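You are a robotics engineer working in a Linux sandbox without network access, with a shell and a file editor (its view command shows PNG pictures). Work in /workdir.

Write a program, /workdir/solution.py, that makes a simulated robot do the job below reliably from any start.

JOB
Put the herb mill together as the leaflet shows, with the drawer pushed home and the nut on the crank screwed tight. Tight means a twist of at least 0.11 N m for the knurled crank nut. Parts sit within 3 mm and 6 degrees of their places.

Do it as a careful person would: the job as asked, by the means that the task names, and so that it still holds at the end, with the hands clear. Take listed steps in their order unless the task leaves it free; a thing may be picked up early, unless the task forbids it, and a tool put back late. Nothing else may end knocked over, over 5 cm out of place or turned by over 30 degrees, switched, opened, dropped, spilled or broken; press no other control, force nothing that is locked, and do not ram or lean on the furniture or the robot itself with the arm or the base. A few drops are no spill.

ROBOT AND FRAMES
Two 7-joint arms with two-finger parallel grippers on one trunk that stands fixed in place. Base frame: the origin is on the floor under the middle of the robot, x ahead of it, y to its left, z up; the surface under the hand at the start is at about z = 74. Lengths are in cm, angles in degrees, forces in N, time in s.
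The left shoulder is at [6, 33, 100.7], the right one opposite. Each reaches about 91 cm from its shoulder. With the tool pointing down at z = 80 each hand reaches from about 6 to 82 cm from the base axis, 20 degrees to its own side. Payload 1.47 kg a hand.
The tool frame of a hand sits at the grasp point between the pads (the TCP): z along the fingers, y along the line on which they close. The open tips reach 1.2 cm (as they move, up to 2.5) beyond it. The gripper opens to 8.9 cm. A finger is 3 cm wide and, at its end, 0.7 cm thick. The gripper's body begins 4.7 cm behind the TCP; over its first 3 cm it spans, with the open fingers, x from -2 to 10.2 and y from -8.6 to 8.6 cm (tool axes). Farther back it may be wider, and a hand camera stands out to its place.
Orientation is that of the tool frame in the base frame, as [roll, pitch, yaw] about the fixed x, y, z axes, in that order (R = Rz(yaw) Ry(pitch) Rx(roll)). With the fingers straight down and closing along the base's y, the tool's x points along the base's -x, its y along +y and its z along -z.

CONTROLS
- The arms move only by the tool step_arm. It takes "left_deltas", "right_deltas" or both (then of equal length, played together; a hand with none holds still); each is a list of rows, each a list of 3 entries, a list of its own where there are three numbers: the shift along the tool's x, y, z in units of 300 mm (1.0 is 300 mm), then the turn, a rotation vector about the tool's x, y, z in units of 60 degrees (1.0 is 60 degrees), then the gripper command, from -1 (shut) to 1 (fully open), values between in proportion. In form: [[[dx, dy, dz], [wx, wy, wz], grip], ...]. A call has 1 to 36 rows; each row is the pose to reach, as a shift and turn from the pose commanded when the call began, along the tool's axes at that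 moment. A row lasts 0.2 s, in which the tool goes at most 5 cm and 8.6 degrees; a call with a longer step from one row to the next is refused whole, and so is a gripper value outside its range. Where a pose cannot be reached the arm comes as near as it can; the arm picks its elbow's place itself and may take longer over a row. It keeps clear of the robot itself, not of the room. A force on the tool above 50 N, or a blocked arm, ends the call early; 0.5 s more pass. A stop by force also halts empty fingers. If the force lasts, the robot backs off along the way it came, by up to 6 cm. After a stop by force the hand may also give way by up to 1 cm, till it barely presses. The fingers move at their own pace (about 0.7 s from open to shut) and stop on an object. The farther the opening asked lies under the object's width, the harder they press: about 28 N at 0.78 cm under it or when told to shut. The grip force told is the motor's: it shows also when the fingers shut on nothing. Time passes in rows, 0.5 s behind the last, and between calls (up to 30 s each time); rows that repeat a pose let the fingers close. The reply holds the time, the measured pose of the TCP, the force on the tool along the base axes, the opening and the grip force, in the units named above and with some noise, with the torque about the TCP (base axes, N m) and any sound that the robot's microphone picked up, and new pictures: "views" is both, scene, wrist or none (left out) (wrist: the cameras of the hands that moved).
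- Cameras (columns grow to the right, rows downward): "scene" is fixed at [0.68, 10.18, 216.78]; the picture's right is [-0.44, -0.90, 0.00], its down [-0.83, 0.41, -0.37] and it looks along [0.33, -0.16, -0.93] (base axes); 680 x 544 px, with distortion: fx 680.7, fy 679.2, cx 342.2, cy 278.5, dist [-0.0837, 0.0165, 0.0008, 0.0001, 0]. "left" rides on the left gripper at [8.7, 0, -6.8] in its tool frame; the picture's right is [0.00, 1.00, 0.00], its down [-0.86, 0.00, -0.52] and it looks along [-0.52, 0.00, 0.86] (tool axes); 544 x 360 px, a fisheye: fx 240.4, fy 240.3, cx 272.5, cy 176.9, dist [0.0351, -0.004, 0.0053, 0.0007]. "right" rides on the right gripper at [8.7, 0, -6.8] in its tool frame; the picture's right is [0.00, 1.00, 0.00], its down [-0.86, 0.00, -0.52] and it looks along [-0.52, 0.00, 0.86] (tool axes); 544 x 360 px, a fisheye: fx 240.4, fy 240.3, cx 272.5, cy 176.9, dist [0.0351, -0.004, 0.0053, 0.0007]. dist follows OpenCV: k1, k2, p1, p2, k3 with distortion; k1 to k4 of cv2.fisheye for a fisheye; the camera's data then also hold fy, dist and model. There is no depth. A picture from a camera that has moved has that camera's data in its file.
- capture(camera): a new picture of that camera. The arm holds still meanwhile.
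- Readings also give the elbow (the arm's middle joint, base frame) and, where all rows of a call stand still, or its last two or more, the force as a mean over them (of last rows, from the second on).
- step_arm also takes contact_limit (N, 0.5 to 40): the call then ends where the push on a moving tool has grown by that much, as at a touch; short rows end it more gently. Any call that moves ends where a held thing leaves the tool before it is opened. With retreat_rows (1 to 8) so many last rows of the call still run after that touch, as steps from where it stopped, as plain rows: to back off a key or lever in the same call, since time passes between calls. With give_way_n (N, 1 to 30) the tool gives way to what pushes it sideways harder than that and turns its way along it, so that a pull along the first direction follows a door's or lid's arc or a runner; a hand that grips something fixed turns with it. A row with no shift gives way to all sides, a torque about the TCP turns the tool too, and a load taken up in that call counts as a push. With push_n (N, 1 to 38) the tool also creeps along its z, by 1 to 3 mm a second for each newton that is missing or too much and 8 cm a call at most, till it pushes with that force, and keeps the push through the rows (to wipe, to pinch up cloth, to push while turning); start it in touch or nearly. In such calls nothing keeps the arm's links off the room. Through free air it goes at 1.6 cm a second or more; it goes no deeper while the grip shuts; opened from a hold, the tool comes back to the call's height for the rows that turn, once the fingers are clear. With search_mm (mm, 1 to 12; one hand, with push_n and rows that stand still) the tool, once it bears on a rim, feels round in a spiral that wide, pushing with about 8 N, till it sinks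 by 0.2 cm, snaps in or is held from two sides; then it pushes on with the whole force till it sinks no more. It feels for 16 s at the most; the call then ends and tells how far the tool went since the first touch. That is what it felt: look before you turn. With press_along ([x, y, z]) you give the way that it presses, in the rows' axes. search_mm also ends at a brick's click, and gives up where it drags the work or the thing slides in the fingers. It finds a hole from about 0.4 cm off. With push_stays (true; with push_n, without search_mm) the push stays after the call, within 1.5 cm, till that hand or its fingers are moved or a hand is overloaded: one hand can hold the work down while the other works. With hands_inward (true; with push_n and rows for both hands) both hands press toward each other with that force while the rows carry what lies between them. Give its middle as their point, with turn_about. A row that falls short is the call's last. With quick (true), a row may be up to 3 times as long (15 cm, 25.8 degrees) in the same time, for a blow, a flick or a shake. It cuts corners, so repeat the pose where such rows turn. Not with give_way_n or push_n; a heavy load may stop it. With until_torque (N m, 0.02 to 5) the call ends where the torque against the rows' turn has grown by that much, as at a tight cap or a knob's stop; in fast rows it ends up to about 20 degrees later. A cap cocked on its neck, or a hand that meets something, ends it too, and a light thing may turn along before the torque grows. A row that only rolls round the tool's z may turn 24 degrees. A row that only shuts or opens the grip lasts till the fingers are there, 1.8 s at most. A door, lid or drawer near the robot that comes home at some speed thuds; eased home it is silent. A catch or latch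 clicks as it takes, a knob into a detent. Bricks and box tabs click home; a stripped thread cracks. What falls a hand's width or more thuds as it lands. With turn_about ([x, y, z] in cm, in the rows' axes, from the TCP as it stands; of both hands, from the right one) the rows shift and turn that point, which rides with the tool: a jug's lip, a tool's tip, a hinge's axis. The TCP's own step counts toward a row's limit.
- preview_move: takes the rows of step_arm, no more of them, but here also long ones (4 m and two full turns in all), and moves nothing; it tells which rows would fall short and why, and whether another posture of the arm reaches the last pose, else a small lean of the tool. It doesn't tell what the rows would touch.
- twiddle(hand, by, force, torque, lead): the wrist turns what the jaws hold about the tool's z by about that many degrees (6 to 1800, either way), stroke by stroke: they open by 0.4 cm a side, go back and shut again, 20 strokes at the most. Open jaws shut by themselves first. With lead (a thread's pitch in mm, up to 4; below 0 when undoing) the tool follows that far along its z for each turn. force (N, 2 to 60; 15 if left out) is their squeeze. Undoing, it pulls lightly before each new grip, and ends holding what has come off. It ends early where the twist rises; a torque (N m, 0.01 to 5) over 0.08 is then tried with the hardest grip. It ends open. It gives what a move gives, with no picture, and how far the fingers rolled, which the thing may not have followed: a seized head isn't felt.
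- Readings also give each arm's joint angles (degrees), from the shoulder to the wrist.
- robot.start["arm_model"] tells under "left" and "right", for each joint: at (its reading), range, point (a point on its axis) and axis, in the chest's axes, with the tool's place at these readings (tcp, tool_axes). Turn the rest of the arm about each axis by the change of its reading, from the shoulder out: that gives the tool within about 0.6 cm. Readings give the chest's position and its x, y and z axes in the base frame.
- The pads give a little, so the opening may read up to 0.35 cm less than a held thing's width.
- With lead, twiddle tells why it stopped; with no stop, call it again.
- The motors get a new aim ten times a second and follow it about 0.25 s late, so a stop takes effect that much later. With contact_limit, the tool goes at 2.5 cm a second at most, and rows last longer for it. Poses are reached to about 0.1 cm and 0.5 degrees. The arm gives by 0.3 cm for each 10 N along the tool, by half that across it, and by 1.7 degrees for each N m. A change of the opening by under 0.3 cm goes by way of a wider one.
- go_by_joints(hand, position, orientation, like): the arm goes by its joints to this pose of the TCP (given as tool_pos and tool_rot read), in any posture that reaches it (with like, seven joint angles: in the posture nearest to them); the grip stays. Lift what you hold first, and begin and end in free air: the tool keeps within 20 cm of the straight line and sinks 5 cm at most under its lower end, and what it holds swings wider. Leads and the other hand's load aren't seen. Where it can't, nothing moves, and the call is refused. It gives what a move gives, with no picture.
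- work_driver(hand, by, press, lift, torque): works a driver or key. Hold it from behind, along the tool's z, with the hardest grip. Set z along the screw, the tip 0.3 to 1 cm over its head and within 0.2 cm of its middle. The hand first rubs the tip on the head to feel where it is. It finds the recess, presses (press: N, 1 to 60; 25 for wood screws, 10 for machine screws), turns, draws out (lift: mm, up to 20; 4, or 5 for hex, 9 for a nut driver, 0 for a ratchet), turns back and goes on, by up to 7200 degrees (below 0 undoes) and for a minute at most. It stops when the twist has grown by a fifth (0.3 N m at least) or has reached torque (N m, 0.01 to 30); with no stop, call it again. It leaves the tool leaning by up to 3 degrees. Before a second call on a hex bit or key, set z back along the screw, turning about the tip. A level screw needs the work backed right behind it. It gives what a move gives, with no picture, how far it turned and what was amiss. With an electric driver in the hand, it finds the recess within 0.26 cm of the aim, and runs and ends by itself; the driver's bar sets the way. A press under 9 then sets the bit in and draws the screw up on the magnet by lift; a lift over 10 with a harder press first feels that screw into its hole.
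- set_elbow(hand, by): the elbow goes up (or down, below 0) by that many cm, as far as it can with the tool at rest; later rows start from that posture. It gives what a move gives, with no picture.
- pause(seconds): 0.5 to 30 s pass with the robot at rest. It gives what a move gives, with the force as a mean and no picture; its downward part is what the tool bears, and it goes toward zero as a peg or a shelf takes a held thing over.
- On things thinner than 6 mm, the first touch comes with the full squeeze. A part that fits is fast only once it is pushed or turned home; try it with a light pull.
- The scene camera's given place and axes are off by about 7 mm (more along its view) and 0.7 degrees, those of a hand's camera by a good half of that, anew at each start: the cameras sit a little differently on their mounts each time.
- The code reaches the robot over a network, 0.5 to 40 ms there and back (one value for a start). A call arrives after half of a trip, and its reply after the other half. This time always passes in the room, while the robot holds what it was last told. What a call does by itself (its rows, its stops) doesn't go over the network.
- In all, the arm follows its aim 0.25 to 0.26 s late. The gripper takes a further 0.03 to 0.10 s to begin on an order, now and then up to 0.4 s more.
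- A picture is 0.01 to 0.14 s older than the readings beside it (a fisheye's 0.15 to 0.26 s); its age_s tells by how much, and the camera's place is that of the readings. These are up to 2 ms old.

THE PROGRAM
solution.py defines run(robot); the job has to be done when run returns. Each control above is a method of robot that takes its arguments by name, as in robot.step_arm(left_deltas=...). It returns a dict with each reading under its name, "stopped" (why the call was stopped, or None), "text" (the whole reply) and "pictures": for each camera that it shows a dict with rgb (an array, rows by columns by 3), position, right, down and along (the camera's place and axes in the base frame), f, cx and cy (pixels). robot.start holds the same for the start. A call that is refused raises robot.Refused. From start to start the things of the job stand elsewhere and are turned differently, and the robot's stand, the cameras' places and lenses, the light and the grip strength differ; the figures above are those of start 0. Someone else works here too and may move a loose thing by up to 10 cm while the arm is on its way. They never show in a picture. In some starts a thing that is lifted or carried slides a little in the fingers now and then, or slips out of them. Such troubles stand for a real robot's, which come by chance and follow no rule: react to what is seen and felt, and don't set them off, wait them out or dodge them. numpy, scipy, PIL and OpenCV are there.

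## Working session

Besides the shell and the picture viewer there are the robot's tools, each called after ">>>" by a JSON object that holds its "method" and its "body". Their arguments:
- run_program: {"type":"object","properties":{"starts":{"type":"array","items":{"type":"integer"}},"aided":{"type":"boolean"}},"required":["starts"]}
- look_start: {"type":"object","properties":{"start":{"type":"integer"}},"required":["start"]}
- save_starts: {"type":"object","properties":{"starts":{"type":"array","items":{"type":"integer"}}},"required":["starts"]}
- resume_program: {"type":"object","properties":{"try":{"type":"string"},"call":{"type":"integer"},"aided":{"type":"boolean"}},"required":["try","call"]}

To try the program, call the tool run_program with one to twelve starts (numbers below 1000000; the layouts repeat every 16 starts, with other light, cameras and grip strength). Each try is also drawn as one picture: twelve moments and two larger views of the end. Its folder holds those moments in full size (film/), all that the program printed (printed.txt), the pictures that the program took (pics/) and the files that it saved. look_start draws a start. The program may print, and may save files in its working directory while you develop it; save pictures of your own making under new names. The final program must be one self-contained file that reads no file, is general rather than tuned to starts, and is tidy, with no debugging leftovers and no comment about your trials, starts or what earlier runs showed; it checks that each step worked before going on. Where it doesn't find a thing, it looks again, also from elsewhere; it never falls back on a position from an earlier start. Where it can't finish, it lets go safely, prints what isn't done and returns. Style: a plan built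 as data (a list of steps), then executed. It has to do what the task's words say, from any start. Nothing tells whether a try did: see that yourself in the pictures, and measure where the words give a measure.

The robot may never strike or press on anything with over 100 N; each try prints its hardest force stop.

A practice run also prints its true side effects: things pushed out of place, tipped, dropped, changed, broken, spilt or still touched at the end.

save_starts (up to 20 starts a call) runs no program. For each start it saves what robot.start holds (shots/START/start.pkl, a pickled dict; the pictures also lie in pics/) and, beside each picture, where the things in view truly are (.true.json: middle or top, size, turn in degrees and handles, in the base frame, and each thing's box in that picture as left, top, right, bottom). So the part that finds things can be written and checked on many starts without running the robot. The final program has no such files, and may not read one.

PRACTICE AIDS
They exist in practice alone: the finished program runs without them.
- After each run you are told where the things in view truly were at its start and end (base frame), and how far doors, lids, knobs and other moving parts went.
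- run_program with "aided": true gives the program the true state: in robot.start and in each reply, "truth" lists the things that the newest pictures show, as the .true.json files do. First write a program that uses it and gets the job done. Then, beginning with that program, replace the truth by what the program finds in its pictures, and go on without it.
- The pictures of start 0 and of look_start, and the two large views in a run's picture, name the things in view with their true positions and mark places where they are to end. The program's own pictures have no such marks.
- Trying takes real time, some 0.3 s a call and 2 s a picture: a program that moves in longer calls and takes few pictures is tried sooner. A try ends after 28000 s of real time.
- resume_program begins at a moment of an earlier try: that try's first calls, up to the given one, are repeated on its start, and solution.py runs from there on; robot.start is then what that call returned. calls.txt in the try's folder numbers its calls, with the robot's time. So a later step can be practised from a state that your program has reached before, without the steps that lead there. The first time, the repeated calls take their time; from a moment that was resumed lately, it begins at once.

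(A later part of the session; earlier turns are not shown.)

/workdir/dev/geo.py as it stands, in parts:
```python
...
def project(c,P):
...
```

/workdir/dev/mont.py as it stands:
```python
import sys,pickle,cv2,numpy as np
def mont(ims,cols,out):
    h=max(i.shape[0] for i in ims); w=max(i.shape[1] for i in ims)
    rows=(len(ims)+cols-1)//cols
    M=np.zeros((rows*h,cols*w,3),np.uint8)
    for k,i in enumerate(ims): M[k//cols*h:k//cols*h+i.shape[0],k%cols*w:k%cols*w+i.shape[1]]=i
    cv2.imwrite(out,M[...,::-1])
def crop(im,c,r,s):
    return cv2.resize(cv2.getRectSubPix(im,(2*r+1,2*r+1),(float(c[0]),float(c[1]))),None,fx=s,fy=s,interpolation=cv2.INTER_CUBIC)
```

View /tmp/a.png

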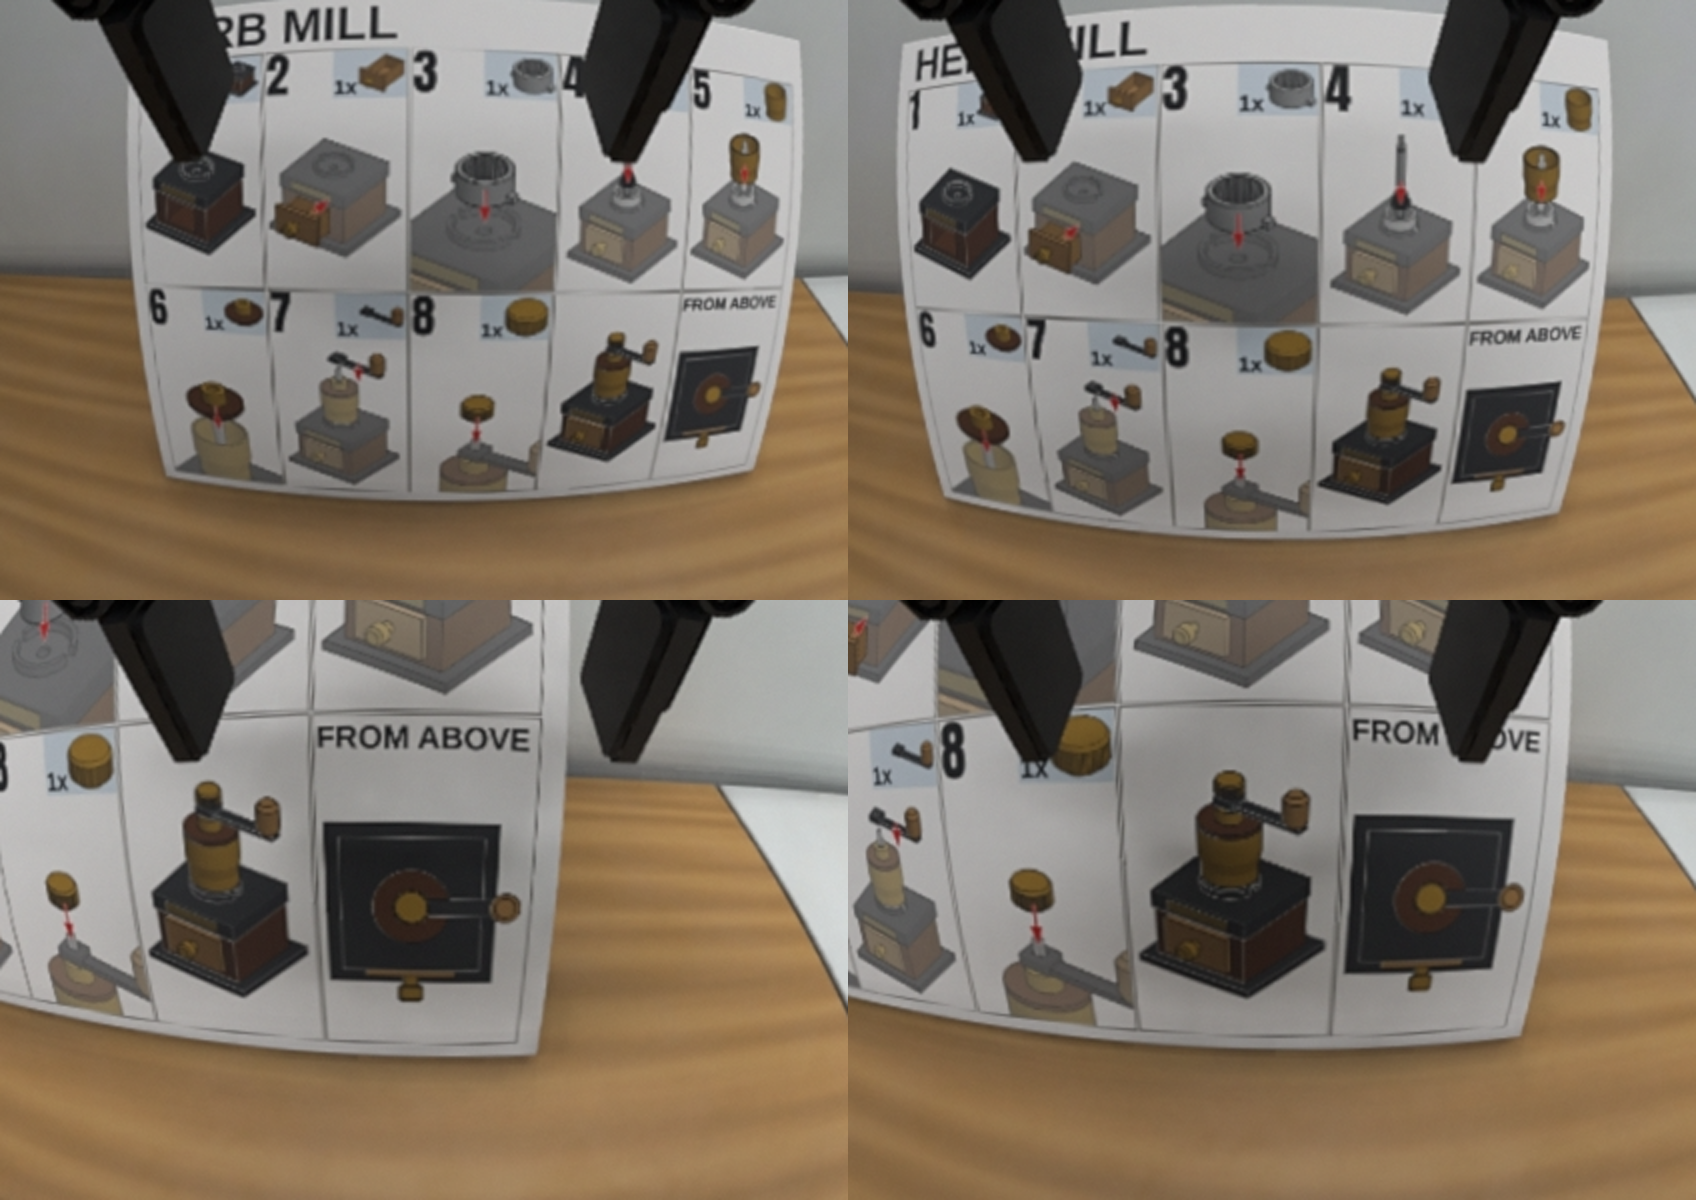

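```bash
cd /workdir; python3 -c "
import sys; sys.path.insert(0,'dev')
from mont import *; from geo import *
S=pickle.load(open('runs/003_start2/shots.pkl','rb'))
def cr(i,r,s,dz=0):
    c=S[i]; return crop(c['rgb'],project(c,np.array(c['truth'][c['tag']]['centre'])+[0,0,dz]),r,s)
mont([cr(i,110,2.4,2) for i in (25,26,27,28,29,30)],3,'/tmp/a.png')
mont([cr(i,56,3.5) for i in (10,13,14)]+[cr(i,28,7) for i in (15,18,19)]+[cr(i,56,3.5) for i in (20,23,24)]+[cr(i,78,2.5) for i in (32,33,34)],4,'/tmp/b.png')
mont([cr(i,80,3) for i in (40,41,42)]+[cr(i,120,2) for i in (45,46,47)],3,'/tmp/c.png')
"
```

```text
(no output)
```

View /tmp/a.png

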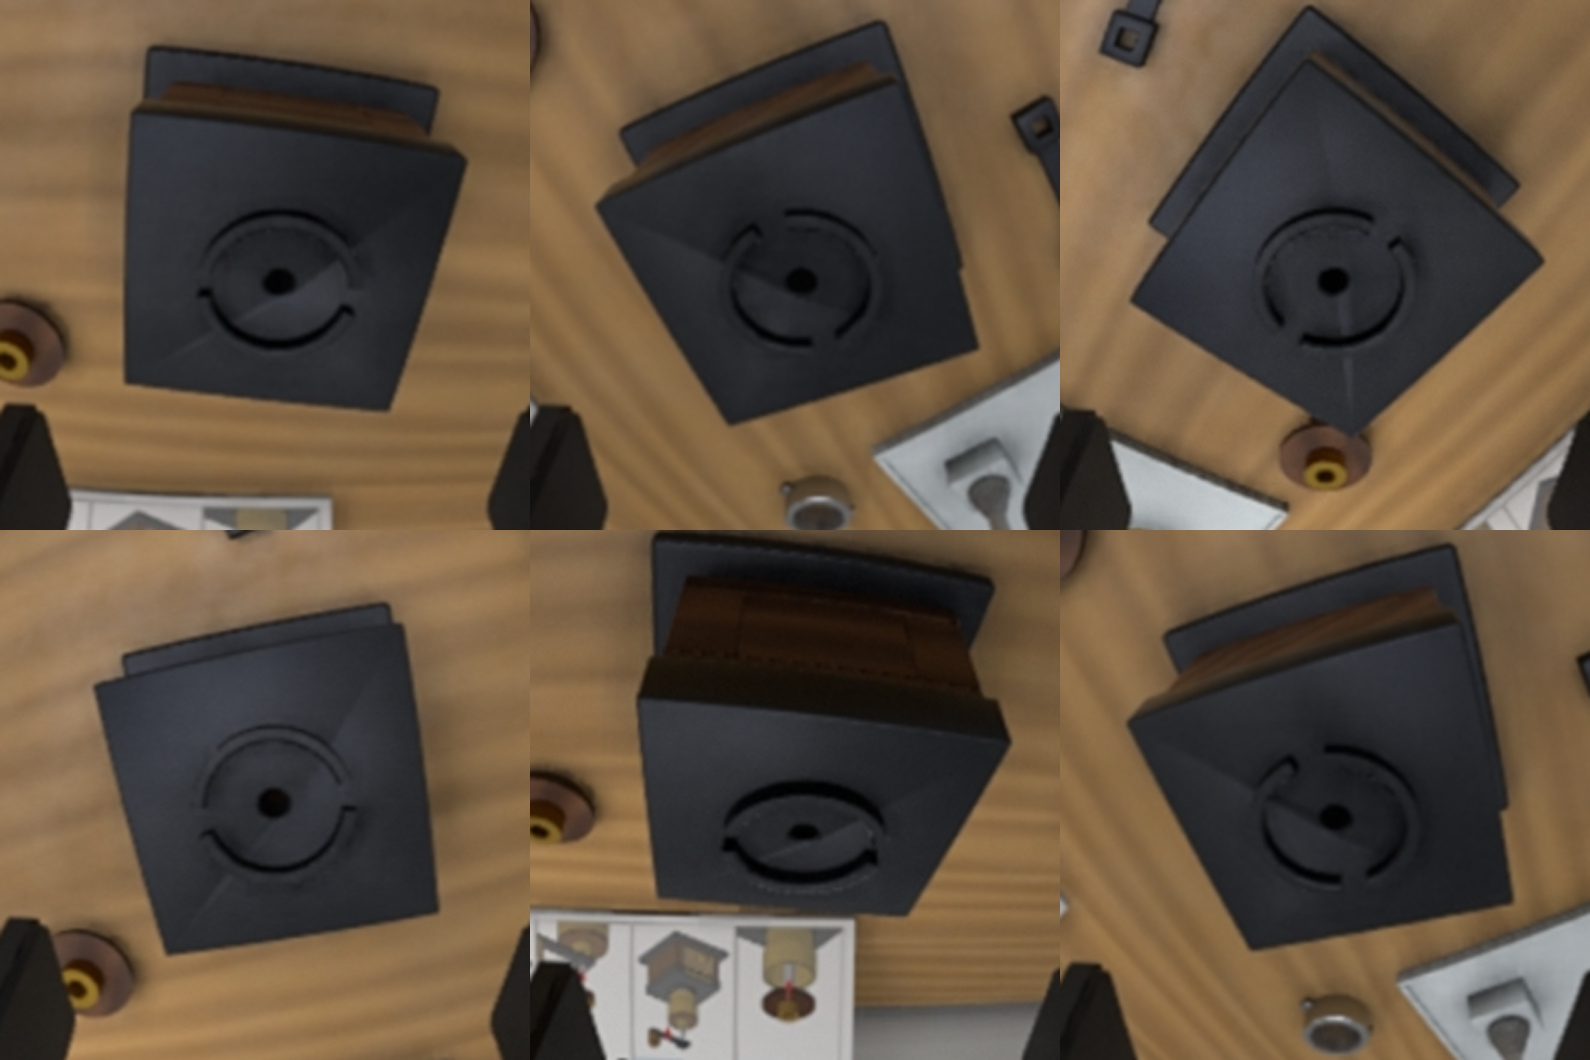

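View /tmp/b.png

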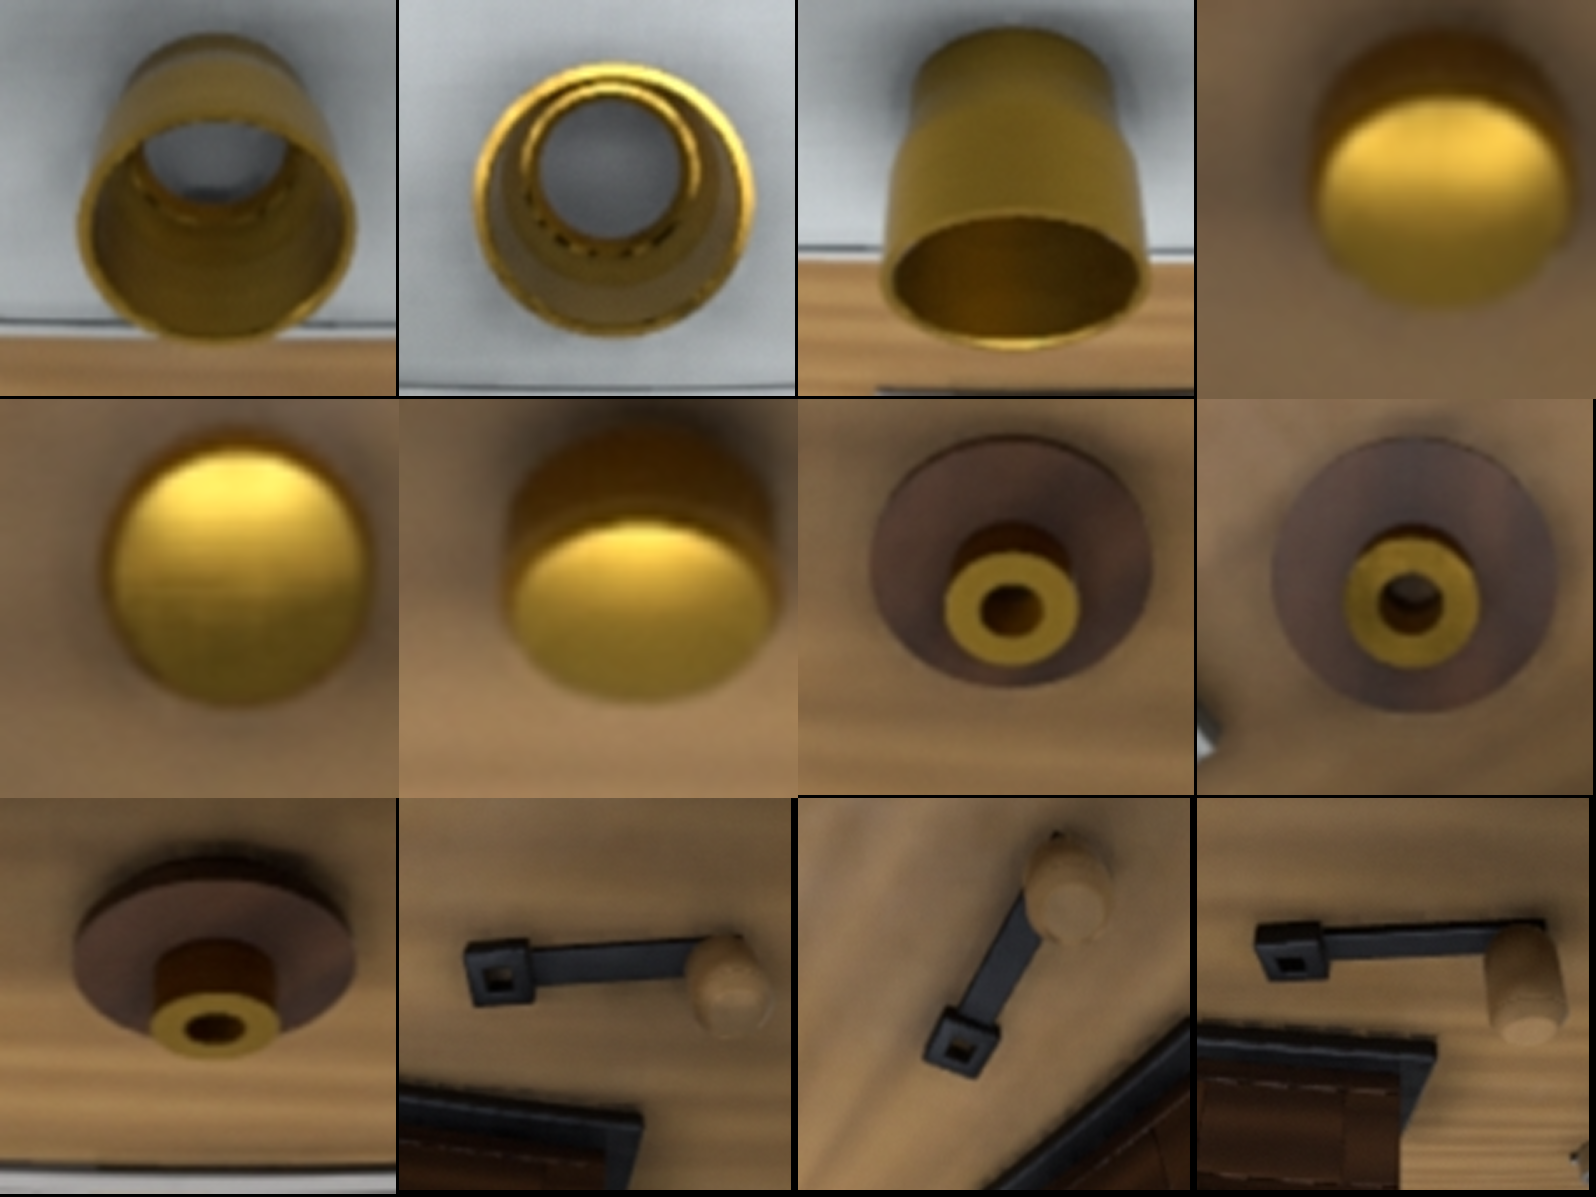

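View /tmp/c.png

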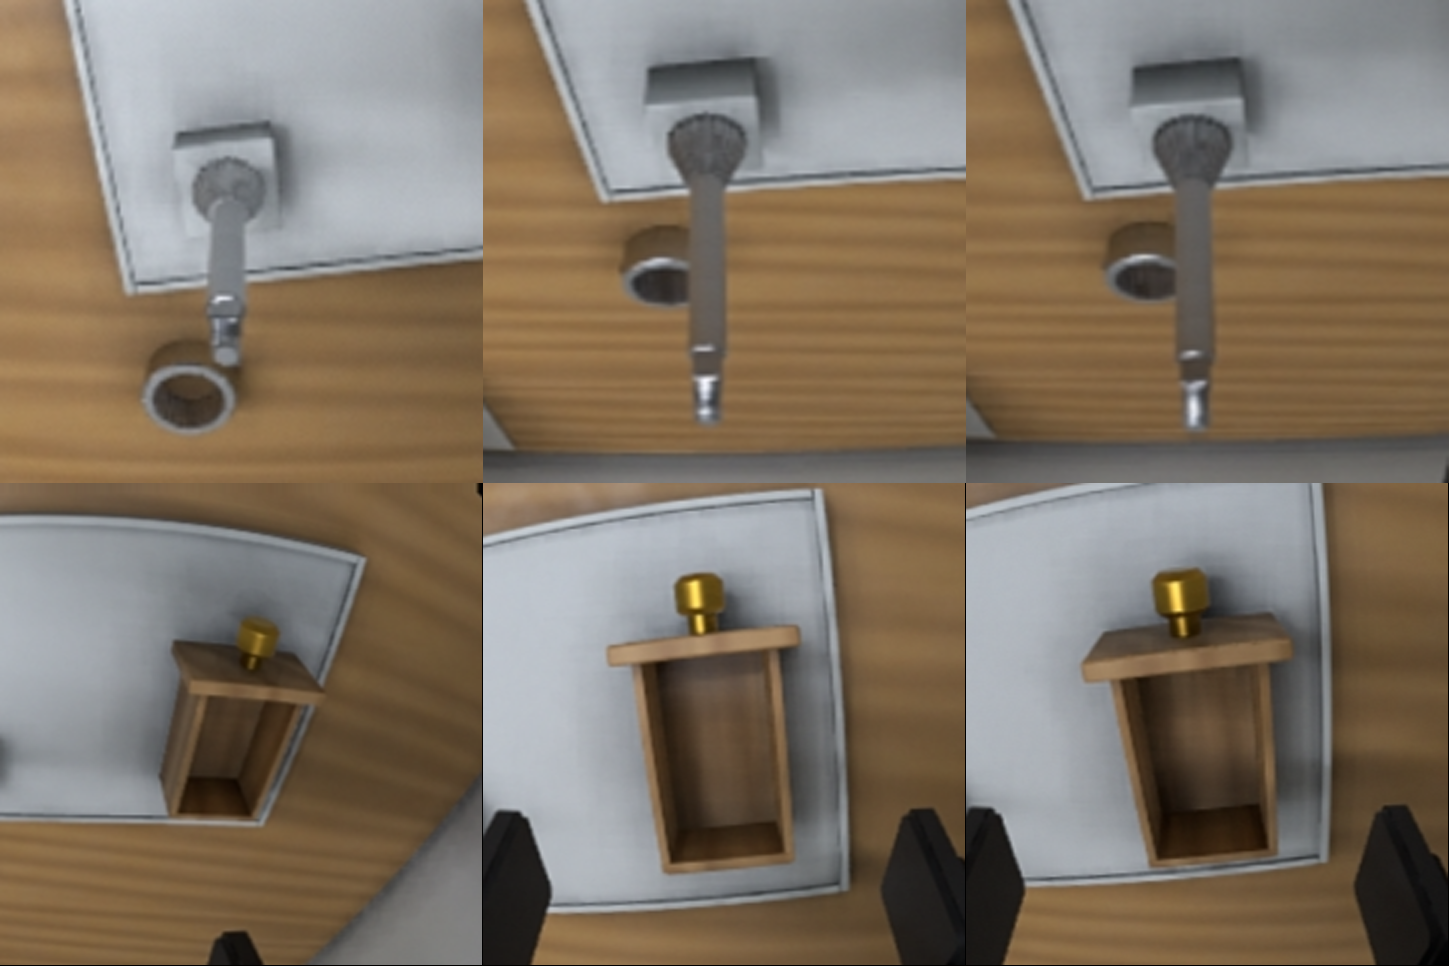

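```bash
cd /workdir; python3 -c "
import sys; sys.path.insert(0,'dev')
from mont import *; from geo import *
ims=[]
for s in range(16):
    d=pickle.load(open(f'shots/{s}/start.pkl','rb'));c=d['pictures']['scene']
    X,Y=np.meshgrid(np.arange(125,10,-0.42),np.arange(110,-70,-0.42),indexing='ij')
    uv=project(c,np.stack([X,Y,X*0+74],-1)).astype(np.float32)
    im=cv2.remap(c['rgb'],uv[...,0],uv[...,1],cv2.INTER_LINEAR)
    for y in range(-60,110,20):
        cv2.line(im,(int((110-y)/0.42),0),(int((110-y)/0.42),400),(255,0,0) if y==0 else (0,255,255),1)
    for x in range(20,125,20): cv2.line(im,(0,int((125-x)/0.42)),(500,int((125-x)/0.42)),(0,255,255),1)
    cv2.putText(im,str(s),(5,20),0,0.7,(255,255,0),2)
    ims.append(im)
mont(ims,4,'/tmp/a.png')
d=pickle.load(open(f'shots/0/start.pkl','rb'))
"; ls runs/003_start2/film; tail -30 runs/003_start2/calls.txt
```

```text
00_0s.png
01_11s.png
02_25s.png
03_35s.png
04_46s.png
05_58s.png
06_64s.png
07_79s.png
08_91s.png
09_102s.png
10_117s.png
11_125s.png
93 101.9 s step_arm
94 102.7 s step_arm
95 102.7 s capture
96 103.4 s step_arm
97 104.2 s step_arm
98 104.9 s step_arm
99 104.9 s capture
100 105.7 s step_arm
101 106.4 s step_arm
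102 107.1 s step_arm
103 107.2 s capture
104 109.1 s step_arm
105 109.1 s capture
106 110.5 s step_arm
107 110.5 s capture
108 112.1 s step_arm
109 112.2 s capture
110 113.1 s step_arm
111 114.8 s step_arm
112 116.6 s step_arm
113 116.6 s capture
114 117.7 s step_arm
115 117.7 s capture
116 119.4 s step_arm
117 119.4 s capture
118 121.0 s step_arm
119 121.0 s capture
120 123.0 s step_arm
121 123.0 s capture
122 124.7 s step_arm
```

View /tmp/a.png

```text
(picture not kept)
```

```bash
cd /workdir; cat > dev/kin.py <<'EOF'
import numpy as np
from scipy.spatial.transform import Rotation as Rot
class Kin:
    def __init__(s,m,chest=(0,0,100.7)):
        s.at=np.array(m['at']); s.rng=np.array(m['range']); s.pt=np.array(m['point'])+chest
        s.ax=np.array(m['axis']); s.ax/=np.linalg.norm(s.ax,axis=1,keepdims=True)
        s.tcp=np.array(m['tcp'])+chest; s.R=np.array(m['tool_axes']).T
    def fk(s,q):
        R=np.eye(3); t=np.zeros(3); P=[];A=[]
        for i in range(7):
            P.append(R@s.pt[i]+t); A.append(R@s.ax[i])
            Q=Rot.from_rotvec(s.ax[i]*np.radians(q[i]-s.at[i])).as_matrix()
            t=R@(s.pt[i]-Q@s.pt[i])+t; R=R@Q
        return R@s.tcp+t,R@s.R,np.array(P),np.array(A)
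EOF
python3 -c "
import sys; sys.path.insert(0,'dev')
from kin import *; import pickle
np.set_printoptions(precision=2,suppress=True,linewidth=150)
d=pickle.load(open('shots/0/start.pkl','rb'))
for h in ('left','right'):
    k=Kin(d['arm_model'][h])
    p,R,P,A=k.fk(np.zeros(7)); print(h,p,R,P,A,sep='\n')
    for s in range(1,16):
        e=pickle.load(open(f'shots/{s}/start.pkl','rb'))
        p,R,P,A=k.fk(e[h+'_joint angles']); print(s,e[h+'_joint angles'],p-e[h+'_tool_pos'],P[3],e[h+'_elbow'])
"
```

```text
left
[ -4.09  33.   188.93]
[[-1.  0. -0.]
 [-0. -1.  0.]
 [-0.  0.  1.]]
[[  6.    33.   100.7 ]
 [  6.    33.   100.7 ]
 [  6.01  33.   130.  ]
 [ 11.26  33.   130.  ]
 [  3.51  33.   164.25]
 [  3.51  33.   164.25]
 [ -4.09  33.   173.95]]
[[ 0.  0. -1.]
 [ 0.  1.  0.]
 [-0.  0. -1.]
 [ 0.  1. -0.]
 [ 0. -0. -1.]
 [ 0.  1. -0.]
 [ 0. -0. -1.]]
1 [82.2, -17.8, -48.6, 113.5, -13.5, 78.8, -142.3] [0.03 0.04 0.01] [  9.14  39.13 129.66] [9.1, 39.2, 129.82]
2 [38.3, -20.6, -15.9, 125.1, -5.7, 74.8, -155.1] [ 0.   -0.05  0.05] [  2.52  37.58 129.9 ] [2.28, 37.57, 129.72]
3 [37.5, -22.1, -15.7, 123.3, -6.0, 78.2, -155.8] [ 0.    0.03 -0.06] [  1.84  37.98 129.75] [1.69, 37.84, 129.65]
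4 [42.6, -5.8, -0.2, 102.3, 0.0, 83.5, -137.6] [0.02 0.02 0.  ] [  7.68  31.48 130.38] [7.71, 31.56, 130.13]
5 [61.4, -26.7, -23.1, 119.7, -10.2, 85.2, -138.6] [ 0.01 -0.01  0.02] [  3.57  41.75 129.05] [3.67, 41.48, 129.01]
6 [52.2, -19.5, -14.6, 116.2, -4.9, 82.7, -140.9] [ 0.03 -0.   -0.01] [  3.99  37.75 130.02] [4.06, 37.99, 129.92]
7 [60.8, -29.3, -32.6, 115.9, -15.3, 89.5, -148.1] [ 0.01 -0.01 -0.03] [  3.36  43.52 128.42] [3.28, 43.56, 128.32]
8 [67.6, -32.3, -48.7, 120.6, -23.9, 82.7, -153.0] [ 0.05 -0.    0.02] [  4.8   46.26 127.32] [4.83, 46.02, 127.17]
9 [25.7, 10.3, 16.4, 85.5, -2.9, 84.6, -137.8] [0.   0.   0.04] [ 14.55  27.24 128.62] [14.52, 27.31, 128.53]
10 [85.3, -33.9, -48.8, 117.8, -24.9, 86.4, -136.5] [ 0.01 -0.01 -0.02] [  8.83  46.74 126.95] [8.82, 46.58, 127.07]
11 [33.4, -11.7, 4.2, 104.3, 0.9, 87.4, -142.5] [-0.   -0.01 -0.01] [  5.11  33.12 130.45] [5.11, 33.24, 130.46]
12 [39.4, -15.3, -13.9, 115.6, -3.7, 79.3, -153.4] [-0.   -0.06  0.  ] [  4.63  35.76 130.31] [4.67, 35.89, 130.29]
13 [32.6, -32.4, -15.9, 123.3, -8.5, 88.1, -160.6] [ 0.04 -0.03 -0.01] [ -2.85  40.37 128.15] [-2.73, 40.25, 128.06]
14 [62.6, -34.6, -24.6, 122.0, -13.6, 90.0, -138.0] [ 0.02 -0.01  0.03] [  2.1   45.28 127.53] [1.93, 45.35, 127.5]
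15 [67.9, -33.7, -39.4, 125.7, -20.8, 82.1, -143.5] [-0.03 -0.09 -0.01] [  4.24  46.18 127.33] [4.19, 46.12, 127.36]
right
[ -4.09 -32.99 188.93]
[[-1.  0. -0.]
 [-0. -1.  0.]
 [-0.  0.  1.]]
[[  6.   -33.   100.7 ]
 [  6.   -33.   100.7 ]
 [  5.99 -33.   130.  ]
 [ 11.25 -33.   130.  ]
 [  3.51 -33.   164.25]
 [  3.51 -33.   164.25]
 [ -4.09 -32.99 173.95]]
[[ 0.  0.  1.]
 [-0.  1.  0.]
 [-0. -0.  1.]
 [-0.  1. -0.]
 [-0.  0.  1.]
 [-0.  1. -0.]
 [-0.  0.  1.]]
1 [-42.3, -14.1, -1.9, 106.2, -0.5, 87.9, 135.9] [-0.01 -0.02 -0.04] [  4.37 -31.75 130.4 ] [4.13, -31.68, 130.43]
2 [81.8, -28.8, -46.5, 114.6, -20.5, 86.3, -139.6] [-0.02  0.05  0.03] [  8.21 -44.38 128.12] [8.13, -44.39, 127.98]
3 [81.2, -31.2, -47.7, 121.2, -22.8, 81.7, -138.6] [-0.04 -0.02 -0.02] [  7.98 -45.61 127.59] [7.95, -45.35, 127.48]
4 [-60.2, -19.5, 41.5, 118.4, 13.1, 76.7, 156.6] [0.05 0.   0.04] [  6.01 -26.   129.63] [5.96, -26.16, 129.45]
5 [82.9, -22.3, -49.9, 119.0, -17.3, 76.4, -140.6] [-0.01 -0.04 -0.  ] [  9.   -41.42 129.09] [8.83, -41.05, 129.44]
6 [60.9, -27.5, -22.5, 117.1, -10.2, 88.6, -139.1] [-0.04  0.06 -0.01] [  3.27 -42.04 128.93] [3.19, -41.77, 128.74]
7 [86.2, -22.5, -51.7, 116.6, -17.9, 78.3, -139.5] [ 0.   -0.01 -0.01] [  9.57 -41.46 129.02] [9.5, -41.5, 128.8]
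8 [27.8, -2.3, 4.1, 111.2, 0.2, 71.1, -148.2] [-0.03 -0.02 -0.  ] [  9.41 -30.77 130.19] [9.59, -30.97, 130.04]
9 [-71.7, -28.9, 40.7, 112.1, 18.4, 90.6, 145.5] [-0.04 -0.03 -0.02] [  5.91 -21.79 128.28] [5.91, -21.58, 128.15]
10 [30.1, -5.7, -0.3, 112.0, 0.0, 73.7, -150.2] [-0.03  0.03  0.01] [  8.02 -31.86 130.38] [8.12, -31.89, 130.34]
11 [75.7, -45.6, -39.1, 118.0, -27.1, 99.3, -138.7] [-0.04 -0.02 -0.  ] [  4.75 -51.34 124.11] [4.62, -51.43, 123.86]
12 [90.0, -43.1, -54.3, 115.2, -33.7, 92.9, -137.4] [-0.01 -0.04 -0.04] [ 10.27 -50.78 124.19] [10.33, -50.75, 124.09]
13 [86.3, -20.9, -51.2, 113.1, -16.4, 80.6, -140.2] [ 0.04 -0.04  0.01] [  9.61 -40.63 129.25] [9.71, -40.46, 129.04]
14 [84.6, -19.7, -51.3, 117.9, -15.8, 75.2, -140.9] [ 0.03 -0.04  0.02] [  9.45 -40.14 129.39] [9.51, -40.18, 129.48]
15 [55.5, -23.2, -17.9, 114.6, -7.0, 87.6, -140.8] [-0.05  0.03 -0.03] [  3.4  -39.64 129.6 ] [3.37, -39.44, 129.49]
```

```bash
cd /workdir/dev && cat > base1.py <<'EOF'
import numpy as np, cv2, pickle
from scipy.spatial.transform import Rotation as Rot
np.set_printoptions(precision=2,suppress=True,linewidth=170)
def rpy(r): return Rot.from_euler('xyz', r, degrees=True).as_matrix()
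def Rz(a): return Rot.from_euler('z', a, degrees=True).as_matrix()
def Ry(a): return Rot.from_euler('y', a, degrees=True).as_matrix()
def Rx(a): return Rot.from_euler('x', a, degrees=True).as_matrix()
def wrap(a,m=360): return (a+m/2)%m-m/2
def uv(a): return np.array([np.cos(np.radians(a)),np.sin(np.radians(a)),0])
FLIP=np.diag([1.,-1,-1]); Z=np.array([0,0,1.])
def down(yaw,tilt=0): return Rz(yaw)@Ry(-tilt)@FLIP
SH={'left':np.array([6,33.]),'right':np.array([6,-33.])}
def azim(h,p): return np.degrees(np.arctan2(p[1]-SH[h][1],p[0]-SH[h][0]))
def split(R):
    z=R[:,2]; ax=np.cross(-Z,z); s=np.linalg.norm(ax); sw=ax/max(s,1e-9)*np.arctan2(s,-z[2])
    Q=Rot.from_rotvec(-sw).as_matrix()@R
    return sw,np.degrees(np.arctan2(Q[1,0],Q[0,0]))
def join(sw,tw): return Rot.from_rotvec(sw).as_matrix()@Rz(tw)@FLIP
CAMP=np.array([8.7,0,-6.8]); CAMA=np.array([-0.5166,0,0.8562])
def G(w): return float(np.clip(w/8.9*2-1,-1,1))
class Bot:
    def __init__(s,robot):
        s.r=robot; s.last=robot.start; s.shots=[]
        s.grip={h:(G(s.last[h+'_grip_width']) if s.last[h+'_gripper_force']<5 else -1.) for h in SH}
        s.truth={}
        s.note(robot.start)
        s.cmd={h:s.pose(h) for h in ('left','right')}
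    def note(s,rep):
        if 'left_tool_pos' in rep: s.last=rep
        for x in rep.get('truth') or []: s.truth[x['name']]=x
        return rep
    def pose(s,h): return np.array(s.last[h+'_tool_pos']),rpy(s.last[h+'_tool_rot'])
    def twist_now(s,h):
        j7=s.last[h+'_joint angles'][6]; p,R=s.cmd[h]; g=azim(h,p)+(-j7 if h=='right' else j7)*SIGN
        return g+wrap(split(R)[1]-g)
    def rows(s,h,way,step=4.5,turn=8.0):
        p,R=s.cmd[h]; out=[]; sw=split(R)[0]; tw=s.twist_now(h)
        for q,Q,g in way:
            sw2,tw2=split(Q); a=azim(h,q); near=tw+wrap(tw2-tw); tw2=near if abs(near-a)<170 else a+wrap(tw2-a)
            ang=np.degrees(np.linalg.norm(sw2-sw)); ang=np.hypot(ang,abs(tw2-tw)+0.3*ang)
            n=max(1,int(np.ceil(max(np.linalg.norm(q-p)/step,ang/turn))))
            for i in range(1,n+1):
                t=i/n; out.append((p+(q-p)*t,join(sw+(sw2-sw)*t,tw+(tw2-tw)*t),g))
            p,sw,tw=q,sw2,tw2
        return out
    def play(s,h,pts,**kw):
        for k in range(0,len(pts),36):
            p0,R0=s.cmd[h]
            rows=[[list(map(float,R0.T@(p-p0)/30)),list(map(float,np.degrees(Rot.from_matrix(R0.T@R).as_rotvec())/60)),float(g)] for p,R,g in pts[k:k+36]]
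            rep=s.note(s.r.step_arm(**{h+'_deltas':rows},**kw))
            p,R,g=pts[k:k+36][-1]; s.grip[h]=g
            mp,mR=s.pose(h)
            if rep['stopped'] or 'out of reach' in rep['text'] or 'push_n' in kw or 'give_way_n' in kw:
                s.cmd[h]=(mp,mR)
                if 'out of reach' in rep['text']: print('   !!',s.extra(rep))
                if rep['stopped']: break
            else: s.cmd[h]=(p,R)
        return rep
    def extra(s,rep): return [l for l in rep['text'].split('\n') if not l.startswith(('left_','right_','chest','time','pictures'))]
    def move(s,h,p=None,R=None,w=None,step=4.5,turn=8.0,hold=0,**kw):
        p=s.cmd[h][0] if p is None else np.array(p,float); R=s.cmd[h][1] if R is None else R; g=s.grip[h] if w is None else G(w)
        pts=s.rows(h,[(p,R,g)],step,turn); pts+=[pts[-1]]*hold
        return s.play(h,pts,**kw)
    def by(s,h,d,**kw): return s.move(h,s.cmd[h][0]+d,**kw)
    def travel(s,h,p,R,w=None,zs=98,hold=1):
        c,C=s.cmd[h]; p=np.array(p,float); g=s.grip[h] if w is None else G(w)
        way=[(np.array([c[0],c[1],max(c[2],zs)]),C,s.grip[h]),(np.array([p[0],p[1],max(p[2],zs)]),R,g),(p,R,g)]
        pts=s.rows(h,way); return s.play(h,pts+[pts[-1]]*hold)
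    def settle(s,h,p=None,R=None):
        p=s.cmd[h][0] if p is None else np.array(p,float); R=s.cmd[h][1] if R is None else R
        for i in range(3):
            mp,mR=s.pose(h)
            if np.linalg.norm(mp-p)<0.03 and np.degrees(Rot.from_matrix(mR.T@R).magnitude())<0.25: break
            if i: s.cmd[h]=(mp,mR)
            s.move(h,p,R,hold=2)
    def say(s,h,tag=''):
        L=s.last; p,R=s.pose(h)
        print(f"{tag}: t={L['time']} p={p} e={p-s.cmd[h][0]} rot={L[h+'_tool_rot']} F={L[h+'_ft_force']} T={L[h+'_ft_torque']} w={L[h+'_grip_width']} gf={L[h+'_gripper_force']} q={L[h+'_joint angles']}",[x for x in s.extra(L)],L['stopped'] or '')
    def shot(s,cam,tag=''):
        rep=s.r.capture(camera=cam); s.note(rep)
        pic=dict(rep['pictures'][cam]); pic['tag']=tag; pic['cam']=cam
        if cam!='scene': pic['tool']=s.pose(cam); pic['width']=s.last[cam+'_grip_width']
        pic['truth']=dict(s.truth)
        s.shots.append(pic); return pic
    def aim(s,h,target,dist,yaw,tilt=0):
        R=down(yaw,tilt); cam=np.array(target)-dist*(R@CAMA)
        return cam-R@CAMP,R
    def tr(s,*names):
        for n in names:
            t=s.truth[n]; print('   truth',n,t['centre'],t['yaw'],t['tilt'],t['foot_top_z'])
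    def save(s,name='shots.pkl'): pickle.dump(s.shots,open(name,'wb'))
SIGN=1
BODY,DRAWER,RING,SPINDLE,HOPPER,COVER,CRANK,NUT='herb mill body','powder drawer','ring burr','burr spindle','brass hopper','hopper cover','mill crank','knurled crank nut'
EOF
python3 - <<'EOF'
import sys; sys.path.insert(0,'/workdir/dev')
from base1 import *; from kin import *
d=pickle.load(open('/workdir/shots/0/start.pkl','rb'))
for h in ('left','right'):
    k=Kin(d['arm_model'][h])
    for j7 in (0,40):
        p,R,P,A=k.fk([0,0,0,110,0,70,j7]); print(h,j7,p,split(R))
EOF
cat > exp2.py <<'EOF'
def run(robot):
    b=Bot(robot); h='left'
    b.move('right',[35,-42,108],down(90)); b.say('right','park')
    b.move(h,[36,20,100],down(-90)); b.say(h,'turn')
    b.move(h,hold=2); b.say(h,'hold')
    b.move(h,[36,20,80],down(-90)); b.say(h,'down')
    b.move(h,hold=2); b.say(h,'hold')
    for w in (8.9,7.5,6,4.5,3,1.5,0.3):
        b.move(h,[36,20,77.5],w=w,hold=2); b.say(h,f'w{w}')
        b.shot(h,'fingers')
        b.move(h,[36,20,74.5],step=0.1,contact_limit=2); b.say(h,'touch')
        b.note(robot.pause(seconds=0.5)); b.say(h,'pause')
        b.move(h,[36,20,77.5])
    T=b.truth; c=np.array(T[BODY]['centre']); yaw=T[BODY]['yaw']
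    for a,t,d in ((yaw+90,0,20),(yaw+90,-25,22),(yaw,0,20),(yaw+180,0,20),(yaw+90,31,20)):
        p,R=b.aim(h,c+[0,0,4],d,a,t); b.travel(h,p,R,w=8.9,zs=94); b.say(h,'look'); b.shot(h,BODY)
    for dz in (2,):
      for a,t,d in ((yaw-90,-30,24),(yaw-110,-30,24)):
        p,R=b.aim(h,c+uv(yaw-90)*5+[0,0,-1],d,a,t); b.travel(h,p,R,w=8.9,zs=96); b.say(h,'front'); b.shot(h,BODY)
    b.travel(h,[c[0],c[1],88],down(yaw),w=6.5,zs=96); b.settle(h); b.say(h,'above')
    b.move(h,[c[0],c[1],84],step=0.1,contact_limit=2); b.say(h,'touch plate')
    b.by(h,[0,0,0.3]); b.move(h,w=0,hold=2); b.say(h,'grip collar'); b.shot(h,'collar')
    b.by(h,[0,0,1.5],step=0.2,hold=3); b.say(h,'lift'); b.shot(h,'collar'); b.tr(BODY)
    b.move(h,b.cmd[h][0]+[-6,6,0],down(yaw+50),step=1,turn=4,hold=3); b.say(h,'carry'); b.shot(h,'collar'); b.tr(BODY)
    b.by(h,[0,0,-1.6],step=0.2,hold=3); b.say(h,'down')
    b.move(h,w=7,hold=2); b.by(h,[0,0,12]); b.shot(h,'after'); b.tr(BODY)
    b.save()
EOF
cat base1.py exp2.py > ../solution.py
```

```text
left 0 [ 53.69  32.99 100.89] (array([ 0., -0.,  0.]), np.float64(-0.014266778396287375))
left 40 [ 53.69  32.99 100.89] (array([ 0., -0.,  0.]), np.float64(39.985733221603724))
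right 0 [ 53.68 -32.99 100.88] (array([ 0., -0.,  0.]), np.float64(0.0005358987223812838))
right 40 [ 53.68 -32.99 100.88] (array([ 0., -0.,  0.]), np.float64(-39.999464101277624))
```

>>> {"method": "run_program", "body": {"starts": [12], "aided": true}}

```text
start 12: the program ran to its end; ended at 115 s after 70 calls; force stops 0; side effects: none; picture: runs/004_start12/film.png
truly, at the start (base frame, cm): herb mill body middle [45.0, -0.4, 78.8], turned -58.0 degrees; powder drawer middle [61.0, 34.2, 77.0], turned -155.0 degrees; ring burr middle [75.3, 12.8, 75.1], turned 1.0 degrees; burr spindle middle [63.3, 18.3, 81.4], turned -90.0 degrees; brass hopper middle [41.2, -16.1, 76.8], turned -106.0 degrees; hopper cover middle [66.8, -50.8, 75.2], turned -153.0 degrees; mill crank middle [64.9, -19.9, 76.7], turned 167.0 degrees; knurled crank nut middle [74.1, -40.4, 75.7], turned -44.0 degrees; burr board middle [58.8, 26.4, 75.5], turned -90.0 degrees; crank board middle [66.0, -31.2, 74.5], turned -93.0 degrees
truly, at the end (base frame, cm): herb mill body middle [45.0, -0.4, 78.8], turned -58.0 degrees; powder drawer middle [61.0, 34.2, 77.0], turned -155.0 degrees; ring burr middle [75.3, 12.8, 75.1], turned 1.0 degrees; burr spindle middle [63.3, 18.3, 81.4], turned -90.0 degrees; brass hopper middle [41.2, -16.1, 76.8], turned -106.0 degrees; hopper cover middle [66.8, -50.8, 75.2], turned -153.0 degrees; mill crank middle [64.9, -19.9, 76.7], turned 167.0 degrees; knurled crank nut middle [74.1, -40.4, 75.7], turned -44.0 degrees; burr board middle [58.8, 26.4, 75.5], turned -90.0 degrees
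.0]"] 
front: t=86.2 p=[30.87 -4.91 87.96] e=[-0.03  0.23  0.1 ] rot=[179.8, 29.9, -167.9] F=[0.3, -0.3, -1.1] T=[0.0, -0.03, 0.01] w=8.89 gf=0.1 q=[32.2, 2.6, 35.8, 133.5, -43.8, 48.1, -68.9] ["left joints allow a turn about the tool's z of: [100.0, -240.0]"] 
above: t=94.4 p=[45.07 -0.43 87.96] e=[ 0.07 -0.03 -0.04] rot=[180.0, 0.0, -58.2] F=[0.9, -0.7, 0.0] T=[0.02, 0.02, -0.01] w=6.49 gf=0.0 q=[20.5, 15.0, 21.3, 114.4, -6.8, 51.8, -12.8] ["left joints allow a turn about the tool's z of: [190.0, -190.0]"] 
touch plate: t=101.3 p=[45.08 -0.25 85.01] e=[0. 0. 0.] rot=[180.0, 0.0, -58.2] F=[0.6, 0.2, -0.3] T=[-0.01, -0.02, -0.03] w=6.49 gf=0.1 q=[20.8, 17.5, 20.7, 116.3, -8.3, 47.5, -11.9] ["left joints allow a turn about the tool's z of: [190.0, -200.0]", "stopped in row 32 (left hand): the force on the tool changed by as much as was asked; the commanded pose now lies on the row's line, as far along as the tool got"] stopped in row 32 (left hand): the force on the tool changed by as much as was asked; the commanded pose now lies on the row's line, as far along as the tool got
grip collar: t=103.3 p=[44.92 -0.34 85.34] e=[-0.16 -0.09  0.03] rot=[179.9, 0.1, -58.1] F=[-2.9, 0.1, -0.1] T=[0.13, -0.22, 0.31] w=5.59 gf=28.2 q=[20.9, 17.2, 20.8, 116.1, -8.0, 48.2, -11.8] ["left joints allow a turn about the tool's z of: [190.0, -200.0]"] 
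lift: t=105.6 p=[45.08 -0.24 86.66] e=[0. 0. 0.] rot=[179.9, 0.1, -57.9] F=[-0.4, 0.2, -0.2] T=[-0.01, 0.0, 0.0] w=0.0 gf=20.4 q=[20.6, 16.0, 21.0, 115.3, -7.3, 50.0, -12.4] ["left joints allow a turn about the tool's z of: [190.0, -190.0]", 'stopped in row 9 (left hand): the held thing left the tool; the commanded pose is now the measured one'] stopped in row 9 (left hand): the held thing left the tool; the commanded pose is now the measured one
   truth herb mill body [45.0, -0.4, 78.8] -58.0 0 [74.0, 83.7]
carry: t=109.4 p=[39.17  5.71 86.61] e=[ 0.09 -0.05 -0.05] rot=[-180.0, 0.0, -8.0] F=[0.4, -0.9, 0.7] T=[0.0, -0.01, 0.02] w=0.0 gf=20.1 q=[21.6, 0.7, 17.9, 134.1, -0.2, 45.2, 31.7] ["left joints allow a turn about the tool's z of: [200.0, -140.0]"] 
   truth herb mill body [45.0, -0.4, 78.8] -58.0 0 [74.0, 83.7]
down: t=112.1 p=[39.09  5.75 85.1 ] e=[ 0.01 -0.01  0.04] rot=[-180.0, 0.0, -8.0] F=[-0.7, 0.1, 0.3] T=[0.0, 0.02, -0.02] w=0.0 gf=20.5 q=[21.6, 2.4, 17.9, 135.2, -1.0, 42.5, 32.2] ["left joints allow a turn about the tool's z of: [200.0, -140.0]"] 
   truth herb mill body [45.0, -0.4, 78.8] -58.0 0 [74.0, 83.7]
```

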